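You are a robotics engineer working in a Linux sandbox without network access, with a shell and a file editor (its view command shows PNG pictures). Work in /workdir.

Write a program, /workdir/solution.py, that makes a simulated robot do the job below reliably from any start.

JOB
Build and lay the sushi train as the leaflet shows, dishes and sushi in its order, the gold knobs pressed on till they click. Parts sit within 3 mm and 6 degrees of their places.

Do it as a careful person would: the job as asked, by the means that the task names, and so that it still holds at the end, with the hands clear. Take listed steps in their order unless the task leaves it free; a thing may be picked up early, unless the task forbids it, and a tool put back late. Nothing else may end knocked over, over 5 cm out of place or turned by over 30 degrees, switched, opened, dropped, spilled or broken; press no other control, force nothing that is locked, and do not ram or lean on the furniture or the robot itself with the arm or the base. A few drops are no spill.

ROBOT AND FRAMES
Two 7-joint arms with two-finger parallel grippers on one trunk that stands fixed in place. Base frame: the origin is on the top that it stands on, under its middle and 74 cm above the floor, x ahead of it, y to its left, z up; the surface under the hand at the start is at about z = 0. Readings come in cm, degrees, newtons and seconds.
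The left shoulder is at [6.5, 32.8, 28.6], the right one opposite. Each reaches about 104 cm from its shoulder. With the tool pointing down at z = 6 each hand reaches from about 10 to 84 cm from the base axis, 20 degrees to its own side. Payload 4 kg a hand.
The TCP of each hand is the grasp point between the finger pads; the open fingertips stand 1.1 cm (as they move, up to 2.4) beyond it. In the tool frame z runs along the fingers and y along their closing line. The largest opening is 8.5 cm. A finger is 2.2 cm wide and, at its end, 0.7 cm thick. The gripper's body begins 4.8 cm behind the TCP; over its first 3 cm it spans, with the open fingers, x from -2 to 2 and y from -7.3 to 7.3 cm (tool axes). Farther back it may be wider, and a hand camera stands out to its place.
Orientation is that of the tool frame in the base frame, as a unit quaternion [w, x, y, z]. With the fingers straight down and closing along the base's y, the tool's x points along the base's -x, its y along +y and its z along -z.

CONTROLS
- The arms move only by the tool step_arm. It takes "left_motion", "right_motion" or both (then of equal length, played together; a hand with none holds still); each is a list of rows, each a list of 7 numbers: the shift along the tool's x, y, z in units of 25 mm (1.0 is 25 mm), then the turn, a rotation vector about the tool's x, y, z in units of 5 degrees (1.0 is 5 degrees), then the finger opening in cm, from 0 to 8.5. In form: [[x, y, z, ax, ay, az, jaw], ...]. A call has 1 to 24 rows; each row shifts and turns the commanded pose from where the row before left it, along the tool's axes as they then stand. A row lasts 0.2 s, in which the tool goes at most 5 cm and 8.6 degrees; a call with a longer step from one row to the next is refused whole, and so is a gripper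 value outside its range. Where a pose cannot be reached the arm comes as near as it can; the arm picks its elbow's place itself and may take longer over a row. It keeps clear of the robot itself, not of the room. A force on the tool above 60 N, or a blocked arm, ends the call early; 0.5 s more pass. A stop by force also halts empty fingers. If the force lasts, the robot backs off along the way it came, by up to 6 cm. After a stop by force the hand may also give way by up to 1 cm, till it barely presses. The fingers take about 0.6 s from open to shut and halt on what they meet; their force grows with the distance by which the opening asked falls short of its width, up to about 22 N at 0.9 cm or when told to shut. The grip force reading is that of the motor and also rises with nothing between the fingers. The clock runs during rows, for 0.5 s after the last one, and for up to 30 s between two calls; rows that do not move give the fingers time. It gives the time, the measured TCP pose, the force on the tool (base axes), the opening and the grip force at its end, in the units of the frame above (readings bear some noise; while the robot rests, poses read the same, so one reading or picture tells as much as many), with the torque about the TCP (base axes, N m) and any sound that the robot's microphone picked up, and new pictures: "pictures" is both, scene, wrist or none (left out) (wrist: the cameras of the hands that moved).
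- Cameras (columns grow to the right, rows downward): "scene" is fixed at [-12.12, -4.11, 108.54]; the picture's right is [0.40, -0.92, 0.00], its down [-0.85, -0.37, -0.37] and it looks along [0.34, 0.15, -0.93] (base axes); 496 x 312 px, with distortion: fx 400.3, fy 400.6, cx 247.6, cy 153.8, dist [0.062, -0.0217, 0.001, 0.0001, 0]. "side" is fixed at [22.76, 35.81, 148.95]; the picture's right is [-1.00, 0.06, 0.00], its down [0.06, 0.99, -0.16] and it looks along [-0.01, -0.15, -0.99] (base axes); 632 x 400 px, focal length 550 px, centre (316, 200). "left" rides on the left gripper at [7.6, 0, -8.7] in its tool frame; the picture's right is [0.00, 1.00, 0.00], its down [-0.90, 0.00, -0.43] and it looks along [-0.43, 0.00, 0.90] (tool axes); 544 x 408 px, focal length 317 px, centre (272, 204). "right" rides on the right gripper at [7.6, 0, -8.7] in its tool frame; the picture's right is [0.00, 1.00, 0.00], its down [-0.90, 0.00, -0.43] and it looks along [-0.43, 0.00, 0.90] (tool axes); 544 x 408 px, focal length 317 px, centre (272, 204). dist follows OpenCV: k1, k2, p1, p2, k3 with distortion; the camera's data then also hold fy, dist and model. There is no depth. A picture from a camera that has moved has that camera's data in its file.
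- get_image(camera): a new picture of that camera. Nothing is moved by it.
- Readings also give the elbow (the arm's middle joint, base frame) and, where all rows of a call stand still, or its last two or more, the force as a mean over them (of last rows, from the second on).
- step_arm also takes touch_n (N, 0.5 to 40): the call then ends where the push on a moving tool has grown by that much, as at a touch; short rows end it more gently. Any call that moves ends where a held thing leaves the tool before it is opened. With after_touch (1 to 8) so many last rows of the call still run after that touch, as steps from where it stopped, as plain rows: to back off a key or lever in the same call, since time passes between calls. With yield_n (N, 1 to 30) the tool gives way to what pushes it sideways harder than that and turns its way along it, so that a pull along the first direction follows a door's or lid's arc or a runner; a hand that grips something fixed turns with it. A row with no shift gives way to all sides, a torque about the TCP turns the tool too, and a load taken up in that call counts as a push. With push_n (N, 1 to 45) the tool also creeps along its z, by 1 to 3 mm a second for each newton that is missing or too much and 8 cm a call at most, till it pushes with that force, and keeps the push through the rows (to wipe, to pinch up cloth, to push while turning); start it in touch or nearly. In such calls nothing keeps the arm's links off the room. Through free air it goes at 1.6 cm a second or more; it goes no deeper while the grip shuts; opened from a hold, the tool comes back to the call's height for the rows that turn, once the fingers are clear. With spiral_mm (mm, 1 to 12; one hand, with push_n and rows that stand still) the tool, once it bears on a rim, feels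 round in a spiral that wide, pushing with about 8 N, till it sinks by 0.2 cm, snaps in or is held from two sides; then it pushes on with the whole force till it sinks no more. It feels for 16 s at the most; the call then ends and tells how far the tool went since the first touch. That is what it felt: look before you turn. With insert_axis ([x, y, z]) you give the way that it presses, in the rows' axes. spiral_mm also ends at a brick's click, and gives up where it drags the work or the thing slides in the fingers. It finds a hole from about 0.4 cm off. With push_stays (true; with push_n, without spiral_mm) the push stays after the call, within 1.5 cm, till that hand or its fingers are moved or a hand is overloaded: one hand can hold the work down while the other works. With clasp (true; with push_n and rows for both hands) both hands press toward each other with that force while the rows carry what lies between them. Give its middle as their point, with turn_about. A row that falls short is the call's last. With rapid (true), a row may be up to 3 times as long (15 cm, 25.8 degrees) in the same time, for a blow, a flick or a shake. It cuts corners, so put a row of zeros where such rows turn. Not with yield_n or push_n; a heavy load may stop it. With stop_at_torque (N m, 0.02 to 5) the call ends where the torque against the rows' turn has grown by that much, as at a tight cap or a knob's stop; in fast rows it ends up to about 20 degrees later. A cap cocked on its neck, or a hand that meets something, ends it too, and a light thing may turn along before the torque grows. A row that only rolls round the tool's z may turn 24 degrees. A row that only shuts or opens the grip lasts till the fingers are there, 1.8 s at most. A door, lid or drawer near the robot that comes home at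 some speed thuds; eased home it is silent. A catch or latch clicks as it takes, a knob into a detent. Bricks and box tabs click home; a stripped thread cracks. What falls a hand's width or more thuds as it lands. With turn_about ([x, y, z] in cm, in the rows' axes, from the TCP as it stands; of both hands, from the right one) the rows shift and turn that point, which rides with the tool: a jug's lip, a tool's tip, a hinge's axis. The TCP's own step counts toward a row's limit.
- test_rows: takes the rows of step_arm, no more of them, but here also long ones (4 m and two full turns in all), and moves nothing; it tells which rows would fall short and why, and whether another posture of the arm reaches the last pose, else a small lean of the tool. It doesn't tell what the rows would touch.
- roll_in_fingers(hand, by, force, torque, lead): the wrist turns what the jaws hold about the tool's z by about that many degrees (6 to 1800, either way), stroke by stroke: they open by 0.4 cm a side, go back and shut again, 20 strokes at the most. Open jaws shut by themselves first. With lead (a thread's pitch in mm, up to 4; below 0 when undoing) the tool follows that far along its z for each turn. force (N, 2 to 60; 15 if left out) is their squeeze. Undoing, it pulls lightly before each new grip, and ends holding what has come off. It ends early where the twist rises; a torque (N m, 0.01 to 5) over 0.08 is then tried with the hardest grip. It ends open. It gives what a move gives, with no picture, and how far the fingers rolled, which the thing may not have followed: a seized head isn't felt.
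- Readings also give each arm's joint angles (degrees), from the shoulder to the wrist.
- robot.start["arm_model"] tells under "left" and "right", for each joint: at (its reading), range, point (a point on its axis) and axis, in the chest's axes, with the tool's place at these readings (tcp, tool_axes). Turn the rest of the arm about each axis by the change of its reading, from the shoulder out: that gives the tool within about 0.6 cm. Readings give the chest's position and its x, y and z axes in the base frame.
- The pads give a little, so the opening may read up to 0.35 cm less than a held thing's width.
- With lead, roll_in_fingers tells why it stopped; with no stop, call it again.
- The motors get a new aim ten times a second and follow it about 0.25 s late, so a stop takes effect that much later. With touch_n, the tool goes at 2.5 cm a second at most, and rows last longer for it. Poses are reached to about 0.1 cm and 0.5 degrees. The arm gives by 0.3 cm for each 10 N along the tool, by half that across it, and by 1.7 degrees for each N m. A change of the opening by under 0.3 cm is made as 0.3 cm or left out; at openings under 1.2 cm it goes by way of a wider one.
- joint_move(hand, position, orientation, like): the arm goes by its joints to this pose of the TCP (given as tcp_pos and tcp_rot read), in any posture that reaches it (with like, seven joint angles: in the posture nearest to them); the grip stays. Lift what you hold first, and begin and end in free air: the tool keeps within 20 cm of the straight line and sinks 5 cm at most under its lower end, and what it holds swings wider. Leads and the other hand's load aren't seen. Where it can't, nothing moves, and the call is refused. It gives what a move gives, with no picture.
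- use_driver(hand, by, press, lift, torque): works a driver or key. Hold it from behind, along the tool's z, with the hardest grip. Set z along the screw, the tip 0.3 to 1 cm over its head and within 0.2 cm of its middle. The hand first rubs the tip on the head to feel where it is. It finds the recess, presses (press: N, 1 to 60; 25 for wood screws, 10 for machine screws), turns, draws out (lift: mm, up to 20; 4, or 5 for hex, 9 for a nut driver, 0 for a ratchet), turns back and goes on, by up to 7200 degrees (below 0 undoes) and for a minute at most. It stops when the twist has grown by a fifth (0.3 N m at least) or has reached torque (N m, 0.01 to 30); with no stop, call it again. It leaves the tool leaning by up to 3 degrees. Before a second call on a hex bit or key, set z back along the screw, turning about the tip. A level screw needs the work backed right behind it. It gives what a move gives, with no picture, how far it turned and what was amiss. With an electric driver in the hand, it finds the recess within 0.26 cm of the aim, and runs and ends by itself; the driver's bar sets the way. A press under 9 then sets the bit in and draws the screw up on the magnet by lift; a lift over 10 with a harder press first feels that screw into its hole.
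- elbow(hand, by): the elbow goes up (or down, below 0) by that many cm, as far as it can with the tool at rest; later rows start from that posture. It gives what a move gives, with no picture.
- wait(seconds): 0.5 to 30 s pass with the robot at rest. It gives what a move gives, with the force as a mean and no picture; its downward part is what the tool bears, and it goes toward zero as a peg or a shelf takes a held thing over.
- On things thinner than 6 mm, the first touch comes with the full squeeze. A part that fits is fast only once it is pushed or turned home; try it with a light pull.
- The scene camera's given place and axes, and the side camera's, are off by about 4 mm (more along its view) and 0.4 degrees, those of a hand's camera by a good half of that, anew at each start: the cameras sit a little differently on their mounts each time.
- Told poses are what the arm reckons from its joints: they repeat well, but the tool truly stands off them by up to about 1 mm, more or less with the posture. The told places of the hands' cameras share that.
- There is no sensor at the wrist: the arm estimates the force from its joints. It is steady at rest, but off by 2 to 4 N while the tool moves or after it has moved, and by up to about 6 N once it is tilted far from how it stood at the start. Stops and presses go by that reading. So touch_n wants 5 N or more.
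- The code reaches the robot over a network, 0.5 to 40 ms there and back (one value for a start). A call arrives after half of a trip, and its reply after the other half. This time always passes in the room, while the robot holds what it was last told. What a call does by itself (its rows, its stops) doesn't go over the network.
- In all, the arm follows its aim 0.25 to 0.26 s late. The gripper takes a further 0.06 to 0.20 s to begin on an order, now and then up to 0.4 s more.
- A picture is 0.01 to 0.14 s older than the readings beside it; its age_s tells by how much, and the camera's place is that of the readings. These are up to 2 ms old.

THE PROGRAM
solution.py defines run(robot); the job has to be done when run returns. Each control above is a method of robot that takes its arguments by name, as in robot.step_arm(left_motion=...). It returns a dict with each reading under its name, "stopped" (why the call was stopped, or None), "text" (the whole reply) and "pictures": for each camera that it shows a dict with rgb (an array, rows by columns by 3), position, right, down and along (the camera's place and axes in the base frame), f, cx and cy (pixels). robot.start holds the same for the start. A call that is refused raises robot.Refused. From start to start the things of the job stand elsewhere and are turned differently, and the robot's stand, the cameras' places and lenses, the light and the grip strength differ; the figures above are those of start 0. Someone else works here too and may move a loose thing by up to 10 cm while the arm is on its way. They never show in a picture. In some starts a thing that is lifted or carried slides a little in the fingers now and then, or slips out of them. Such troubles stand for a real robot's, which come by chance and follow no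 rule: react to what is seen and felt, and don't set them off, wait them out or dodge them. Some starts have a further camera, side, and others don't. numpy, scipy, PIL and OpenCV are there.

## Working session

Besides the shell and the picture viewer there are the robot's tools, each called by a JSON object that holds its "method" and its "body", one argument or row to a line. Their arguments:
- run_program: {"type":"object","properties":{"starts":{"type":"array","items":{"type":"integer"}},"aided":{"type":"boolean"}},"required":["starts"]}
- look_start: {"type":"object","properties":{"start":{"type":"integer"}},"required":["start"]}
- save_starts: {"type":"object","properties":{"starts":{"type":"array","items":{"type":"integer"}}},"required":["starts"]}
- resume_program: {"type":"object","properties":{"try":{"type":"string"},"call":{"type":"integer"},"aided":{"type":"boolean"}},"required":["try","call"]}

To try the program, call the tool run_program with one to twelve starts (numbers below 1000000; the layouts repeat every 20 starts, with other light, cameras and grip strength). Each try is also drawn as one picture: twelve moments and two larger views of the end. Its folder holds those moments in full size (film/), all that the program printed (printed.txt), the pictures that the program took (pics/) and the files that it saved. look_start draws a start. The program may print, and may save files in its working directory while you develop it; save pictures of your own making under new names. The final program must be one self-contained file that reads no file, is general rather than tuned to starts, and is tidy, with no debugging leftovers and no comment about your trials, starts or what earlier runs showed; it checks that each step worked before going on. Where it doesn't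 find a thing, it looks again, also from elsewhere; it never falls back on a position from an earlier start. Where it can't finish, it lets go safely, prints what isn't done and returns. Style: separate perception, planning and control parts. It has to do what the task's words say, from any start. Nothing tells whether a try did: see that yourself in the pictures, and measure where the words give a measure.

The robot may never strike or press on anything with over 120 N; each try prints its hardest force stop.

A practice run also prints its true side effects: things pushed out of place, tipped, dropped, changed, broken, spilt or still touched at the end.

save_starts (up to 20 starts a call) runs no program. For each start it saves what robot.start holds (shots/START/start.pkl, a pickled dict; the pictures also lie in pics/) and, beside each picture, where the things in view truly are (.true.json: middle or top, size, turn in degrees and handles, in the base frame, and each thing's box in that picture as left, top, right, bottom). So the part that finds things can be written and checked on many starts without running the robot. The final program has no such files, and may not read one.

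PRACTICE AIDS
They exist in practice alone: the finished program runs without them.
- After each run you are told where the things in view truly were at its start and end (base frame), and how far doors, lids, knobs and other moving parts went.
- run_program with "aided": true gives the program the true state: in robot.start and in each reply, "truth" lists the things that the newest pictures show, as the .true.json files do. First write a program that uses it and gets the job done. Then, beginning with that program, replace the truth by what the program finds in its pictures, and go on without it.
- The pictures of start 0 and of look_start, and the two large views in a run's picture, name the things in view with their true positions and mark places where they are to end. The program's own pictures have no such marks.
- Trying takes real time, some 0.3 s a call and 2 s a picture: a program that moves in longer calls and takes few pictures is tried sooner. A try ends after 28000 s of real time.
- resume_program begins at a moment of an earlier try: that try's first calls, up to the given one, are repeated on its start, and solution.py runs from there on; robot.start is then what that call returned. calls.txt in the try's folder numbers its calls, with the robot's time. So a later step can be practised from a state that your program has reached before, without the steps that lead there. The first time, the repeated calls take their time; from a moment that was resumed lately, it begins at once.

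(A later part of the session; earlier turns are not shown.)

```bash
cd /workdir && ls && wc -l src/*.py
```

```text
ba.py
build.sh
col2.pkl
data.py
dev.py
fing.py
gmm.py
gt.py
knobs.pkl
mock.py
mont.py
old
pics
runs
shots
solution.py
src
start0
t1.py
t2.py
t3.py
t4.py
t5.py
t6.py
t7.py
t8.py
t9.py
v
x
   16 src/00_head.py
  147 src/10_geometry.py
  107 src/20_robot_model.py
   35 src/30_site_model.py
  166 src/35_part_model.py
  251 src/40_views.py
  111 src/45_paints.py
  212 src/50_finding.py
  256 src/60_planning.py
   59 src/70_control.py
 1360 total
```

```bash
cd /workdir && cat src/00_head.py src/10_geometry.py src/20_robot_model.py src/30_site_model.py
```

```text
"""Build and lay the sushi train as its leaflet shows.

Lengths are in cm and angles in degrees; a pose is a 4 x 4 matrix in the robot's base frame.
The parts of this file: geometry, models, perception, planning, control and the job itself.
"""
from collections import namedtuple
from functools import lru_cache
from itertools import product

import cv2
import numpy as np
from scipy.spatial.transform import Rotation


class Setback(Exception):
    """A step did not work out; it may be tried again after a new look."""
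# ======================================================================================
# Geometry
# ======================================================================================

EX, EY, EZ = np.eye(3)


def unit(vector):
    vector = np.asarray(vector, float)
    return vector / np.maximum(np.linalg.norm(vector, axis=-1, keepdims=True), 1e-12)


def shift(x=0.0, y=0.0, z=0.0):
    """Pose(s) of a pure translation."""
    x, y, z = np.broadcast_arrays(x, y, z)
    pose = np.zeros(x.shape + (4, 4)) + np.eye(4)
    pose[..., :3, 3] = np.stack([x, y, z], -1)
    return pose


def spin(vector):
    """Pose(s) of a pure rotation by a rotation vector."""
    vector = np.asarray(vector, float)
    pose = np.zeros(vector.shape[:-1] + (4, 4)) + np.eye(4)
    matrices = Rotation.from_rotvec(np.radians(vector.reshape(-1, 3))).as_matrix()
    pose[..., :3, :3] = matrices.reshape(vector.shape[:-1] + (3, 3))
    return pose


def turn(axis, angle):
    """Pose(s) of a rotation about the x, y or z axis."""
    angle = np.radians(angle)
    i, j = {'x': (1, 2), 'y': (2, 0), 'z': (0, 1)}[axis]
    pose = np.zeros(np.shape(angle) + (4, 4)) + np.eye(4)
    pose[..., i, i] = pose[..., j, j] = np.cos(angle)
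    pose[..., j, i], pose[..., i, j] = np.sin(angle), -np.sin(angle)
    return pose


def inverse(pose):
    return np.linalg.inv(pose)


def origin(pose):
    return pose[..., :3, 3]


def moved_to(pose, point):
    pose = pose.copy()
    pose[..., :3, 3] = point
    return pose


def raised(pose, height):
    return shift(z=height) @ pose


def apply(pose, points):
    """Points (n x 3, or a single one) carried by the pose(s)."""
    points = np.asarray(points, float)
    if points.ndim == 1:
        return pose[..., :3, :3] @ points + origin(pose)
    return points @ np.swapaxes(pose[..., :3, :3], -1, -2) + origin(pose)[..., None, :]


def rotation_between(start, end):
    """Rotation vector, in the axes of start, that turns start into end."""
    return np.degrees(Rotation.from_matrix(start[:3, :3].T @ end[:3, :3]).as_rotvec())


def distance(first, second):
    return np.linalg.norm(origin(first) - origin(second), axis=-1)


def tilt_of(pose):
    return np.degrees(np.arccos(np.clip(pose[..., 2, 2], -1, 1)))


def heading_of(vector):
    return np.degrees(np.arctan2(vector[..., 1], vector[..., 0]))


def wrap(angle, period=360.0):
    return (angle + period / 2) % period - period / 2


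def circle(radius, height, count=32, centre=(0.0, 0.0)):
    angles = np.arange(count) * 2 * np.pi / count
    return np.stack([centre[0] + radius * np.cos(angles), centre[1] + radius * np.sin(angles),
                     np.full(count, float(height))], 1)


Solid = namedtuple('Solid', 'pose half radius')
Solid.__doc__ = """A box with these half sizes, grown by a radius in its x-y plane."""


def box(pose, half_x, half_y, half_z):
    return Solid(pose, np.array([half_x, half_y, half_z], float), 0.0)


def cylinder(x, y, radius, bottom, top, half_y=0.0):
    """An upright cylinder, or with half_y an oval prism."""
    return Solid(shift(x, y, (bottom + top) / 2), np.array([0, half_y, (top - bottom) / 2]), radius)


def placed(pose, solids):
    return [solid._replace(pose=pose @ solid.pose) for solid in solids]


def solid_corners(solid):
    """Points whose convex hull is the solid."""
    corners = np.unique(np.array(list(product((-1, 1), repeat=3))) * solid.half, axis=0)
    if solid.radius:
        corners = (corners[:, None] + circle(solid.radius, 0, 24)).reshape(-1, 3)
    return apply(solid.pose, corners)


def ray_entries(solid, eye, rays):
    """At which multiple of each ray from the eye the solid begins; infinite where the ray misses it."""
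    normals = np.vstack([circle(1, 0, 24 if solid.radius else 4), EZ, -EZ])
    offsets = np.abs(normals) @ solid.half + solid.radius * (normals[:, 2] == 0)
    normals = normals @ solid.pose[:3, :3].T
    slopes = np.tensordot(normals.astype(np.float32), rays, (1, -1)) + 1e-9
    ranges = (offsets - normals @ (eye - origin(solid.pose))).astype(np.float32)[:, None, None] / slopes
    entries, exits = np.where(slopes < 0, ranges, 0).max(0), np.where(slopes > 0, ranges, np.inf).min(0)
    return np.where(entries < exits, entries, np.inf)


def solid_distance(solid, points):
    """Signed distance of points from the solid."""
    local = np.abs((points - origin(solid.pose)) @ solid.pose[:3, :3]) - solid.half
    x, y, z = local[..., 0], local[..., 1], local[..., 2]
    side = np.hypot(np.maximum(x, 0), np.maximum(y, 0)) + np.minimum(np.maximum(x, y), 0) - solid.radius
    return np.hypot(np.maximum(side, 0), np.maximum(z, 0)) + np.minimum(np.maximum(side, z), 0)


def clearance(solids, centres, radii=0.0, horizon=6.0):
    """Least gap, up to the horizon, between the solids and each set of spheres (... x n x 3)."""
    gap = np.full(centres.shape[:-2], horizon)
    flat = centres.reshape(-1, 3)
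    low, high = flat.min(0), flat.max(0)
    reach = np.max(radii) + horizon
    for solid in solids:
        extent = np.abs(solid.pose[:3, :3]) @ (solid.half + [solid.radius, solid.radius, 0]) + reach
        if (origin(solid.pose) - extent < high).all() and (origin(solid.pose) + extent > low).all():
            gap = np.minimum(gap, (solid_distance(solid, centres) - radii).min(-1))
    return gap
# ======================================================================================
# Models: the robot
# ======================================================================================

HANDS = ('left', 'right')
SIDE = {'left': 1, 'right': -1}
UPPER_ARM, FOREARM, WRIST_TO_TCP = 42.08, 31.43, 30.95
JOINT_LOW = np.array([-170, -120, -170, 12, -168, -112, -167])
JOINT_HIGH = np.array([170, 120, 170, 142.5, 168, 112, 167])
DOWN = turn('y', 180)
OPEN = 8.5
PAD_HALF_WIDTH, PAD_LENGTH, PAD_THICKNESS, PAD_CORNER = 1.09, 3.73, 0.65, 0.48
CAMERA_MOUNT = shift(7.56, 0, -8.65) @ turn('y', -25.5) @ turn('z', 90)
TRUNK = [cylinder(0, 0, 6.0, 0, 11), box(shift(-2.5, 0, 10), 10.5, 3.4, 2.5),
         box(shift(-13, 0, 60) @ turn('y', -15), 3.5, 3.5, 52),
         cylinder(6, 33, 6.0, 0, 33), cylinder(6, -33, 6.0, 0, 33)]


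def shoulder(hand):
    return np.array([6.0, 33.0 * SIDE[hand], 28.59])


def fingertip(opening):
    """How far the fingertips stand beyond the TCP."""
    return np.sqrt(5.75 ** 2 - (opening / 2 - 0.55) ** 2) - 3.3


@lru_cache(maxsize=None)
def finger_spheres(opening):
    """Rows of x, y, z and radius that cover the fingers and their links, in the tool frame."""
    tip, inner = fingertip(opening), opening / 2
    rows = [(x, inner + y, tip, 0.0) for x in (-1.1, 0, 1.1) for y in (0, 0.7)]
    rows += [(x, inner + 0.35, tip - z, 0.36) for x in (-0.75, 0, 0.75) for z in (0.37, 1.0, 1.7, 2.4, 3.2)]
    rows += [(0, inner + 0.7, tip - z, 0.65) for z in (1.7, 2.6, 3.5)]
    rows += [(x, inner + y, tip - z, 0.8) for x in (-1.15, 0, 1.15) for y, z in ((0.8, 4.45), (2.5, 5.1))]
    knuckle = np.array([5.5 + 0.085 * opening, -6.35 - 0.28 * opening])
    rows += [(x, y, z, 1.1) for x in (-0.9, 0.9) for y, z in (knuckle, (knuckle + [inner + 2.5, tip - 5.1]) / 2)]
    rows += [(x, (inner + 2.6) / 2, (tip - 12.2) / 2, 0.7) for x in (-1.3, 0, 1.3)]
    rows = np.array(rows)
    return np.vstack([rows, rows * [1, -1, 1, 1]])


def finger_solids(opening):
    """Boxes round the pads and the links behind them, as far as the hand's camera sees those."""
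    tip, inner = fingertip(opening), opening / 2
    return [box(shift(0, s * (inner + y), tip - z), *half) for s in (-1, 1) for y, z, half in (
        (0.35, 1.87, (1.1, 0.36, 1.87)), (0.9, 2.6, (0.75, 0.4, 1.5)), (2.0, 5.3, (1.9, 2.3, 1.6)))]


HAND_BODY = np.array(
    [(x, y, -8.3, 2.0) for x in (-1.3, 1.3) for y in (-2.3, 0, 2.3)]
    + [(0, 0, -11.5, 4.0)] + [(0, 0, z, 4.7) for z in (-16, -20, -24, -28, -31)]
    + [(8.1 + x, y, -9.8 + x * 0.48, 1.55) for x in (-0.9, 0.9) for y in (-1, 1)]
    + [(5.8, 0, -12.2, 1.6)] + [(6, y, -18, 2.6) for y in (-2.3, 0, 2.3)])


def hand_spheres(opening):
    return np.vstack([finger_spheres(round(float(opening), 1)), HAND_BODY])


def forward_kinematics(hand, joints):
    """Elbow, wrist and tool pose for joint angles (... x 7)."""
    q = np.moveaxis(np.asarray(joints, float), -1, 0)
    s = SIDE[hand]
    elbow = shift(*shoulder(hand)) @ turn('z', -s * q[0]) @ turn('y', q[1]) @ shift(z=UPPER_ARM)
    wrist = elbow @ turn('z', s * q[2]) @ turn('y', q[3]) @ shift(z=FOREARM)
    tool = wrist @ turn('z', s * q[4]) @ turn('y', q[5]) @ turn('z', s * q[6] + 180) @ shift(z=WRIST_TO_TCP)
    return origin(elbow), origin(wrist), tool


def zyz_angles(rotation, sign):
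    middle = sign * np.arccos(np.clip(rotation[..., 2, 2], -1, 1))
    first = np.arctan2(sign * rotation[..., 1, 2], sign * rotation[..., 0, 2])
    last = np.arctan2(sign * rotation[..., 2, 1], -sign * rotation[..., 2, 0])
    return np.degrees([first, middle, last])


def inverse_kinematics(hand, tool, swivel):
    """Joint angles for tool pose(s), the elbow swung from its highest place by swivel; NaN if out of reach."""
    s = SIDE[hand]
    span = apply(tool, [0, 0, -WRIST_TO_TCP]) - shoulder(hand)
    length = np.linalg.norm(span, axis=-1, keepdims=True)
    cosine = (length[..., 0] ** 2 - UPPER_ARM ** 2 - FOREARM ** 2) / (2 * UPPER_ARM * FOREARM)
    bend = np.degrees(np.arccos(np.clip(cosine, -0.999, 0.999)))
    line = span / length
    up = unit(EZ - line[..., 2:] * line)
    along = np.clip((length ** 2 + UPPER_ARM ** 2 - FOREARM ** 2) / (2 * length), -UPPER_ARM + 1, UPPER_ARM - 1e-3)
    angle = np.radians(swivel + 0.01)[..., None]
    elbow = along * line + np.sqrt(UPPER_ARM ** 2 - along ** 2) * (
        np.cos(angle) * up + np.sin(angle) * np.cross(line, up))
    z_axis = unit(elbow)
    y_axis = unit(np.cross(z_axis, span - elbow))
    upper = np.stack([np.cross(y_axis, z_axis), y_axis, z_axis], -1)
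    a = zyz_angles(upper, np.where(upper[..., 2, 0] <= 0, 1, -1))
    lower = upper @ turn('y', bend)[..., :3, :3]
    b = zyz_angles(np.swapaxes(lower, -1, -2) @ (tool @ turn('z', 180))[..., :3, :3], 1)
    joints = np.stack(np.broadcast_arrays(-s * a[0], a[1], s * a[2], bend, s * b[0], b[1], s * b[2]), -1)
    joints[((joints < JOINT_LOW) | (joints > JOINT_HIGH)).any(-1)] = np.nan
    return joints


def limb_centres(hand, elbow, wrist):
    """Centres of spheres, 5 cm in radius, along the upper arm and the forearm."""
    steps = np.array([0.25, 0.45, 0.65, 0.85, 1.0])[:, None]
    elbow, wrist = elbow[..., None, :], wrist[..., None, :]
    return np.concatenate([shoulder(hand) + steps * (elbow - shoulder(hand)),
                           elbow + steps[:-1] * (wrist - elbow)], -2)
# ======================================================================================
# Models: the work place (in the frame of the green board) and the belt base (in its own)
# ======================================================================================

BOARD_HALF, BOARD_TOP = np.array([15.0, 39.0]), 1.7
SEARCH_HALF = np.array([29.0, 52.0])
BASE_RADIUS, BASE_HALF_LENGTH = 7.4, 7.5
DECK_TOP, BELT_TOP, SEAT_TOP, SOCKET_TOP = 5.7, 6.22, 6.5, 7.5
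BELT_RADIUS, POST_Y = 5.2, 7.8
HOLDERS = ((3.0, 28.3), (3.0, 34.5))
PEGS = ((-3.6, 28.3), (-3.6, 34.5), (10.5, 19.8), (10.5, 35.3))
SEATS = ((0.0, 12.7), (-5.2, 6.0), (-5.2, 0.0), (-5.2, -6.0), (0.0, -12.7))
LEAFLET_SIZE, LEAFLET_SLOPE = (29.7, 42.0), 60.0

TABLE = box(shift(0, 0, -5), 100, 150, 5)
BOARD = box(shift(0, 0, BOARD_TOP / 2), *BOARD_HALF, BOARD_TOP / 2)
LABEL = box(shift(-13.5, 31, BOARD_TOP), 1.3, 6.1, 0.01)
WALLS = [box(shift(0, -79, 50), 100, 10, 100), box(shift(52, 0, 50), 10, 150, 100),
         box(shift(38.2, 0, 111.5), 30, 150, 50)]
BOARD_FITTINGS = ([cylinder(x, y, 1.05, BOARD_TOP, 3.6) for x, y in HOLDERS]
                  + [cylinder(x, y, 0.45, BOARD_TOP, 3.1) for x, y in PEGS]
                  + [box(shift(0, y, 2.7), 2.5, 0.55, 1) for y in (-15.5, 15.5)]
                  + [box(shift(x, 0, 2.7), 0.55, 2.5, 1) for x in (-8, 8)])
BASE_SOLIDS = ([cylinder(0, 0, BASE_RADIUS, BOARD_TOP, DECK_TOP, BASE_HALF_LENGTH)]
               + [box(shift(x, 0, 5.95), 1.65, 11.5, 0.28) for x in (-BELT_RADIUS, BELT_RADIUS)]
               + [box(shift(0, y, 5.95), 4.5, 2.0, 0.28) for y in (-12.4, 12.4)]
               + [cylinder(0, y, 1.0, DECK_TOP, SOCKET_TOP) for y in (-POST_Y, POST_Y)]
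               + [cylinder(x, y, 1.6, BELT_TOP, SEAT_TOP) for x, y in SEATS]
               + [cylinder(0, 0, 1.42, DECK_TOP, 6.1)])


def leaflet_solid(foot):
    """The leaflet and its stand, from the pose of the middle of its lower edge."""
    height, width = LEAFLET_SIZE
    return box(foot @ turn('y', -LEAFLET_SLOPE) @ shift(height / 2, 0, -5), height / 2, width / 2, 5)
```

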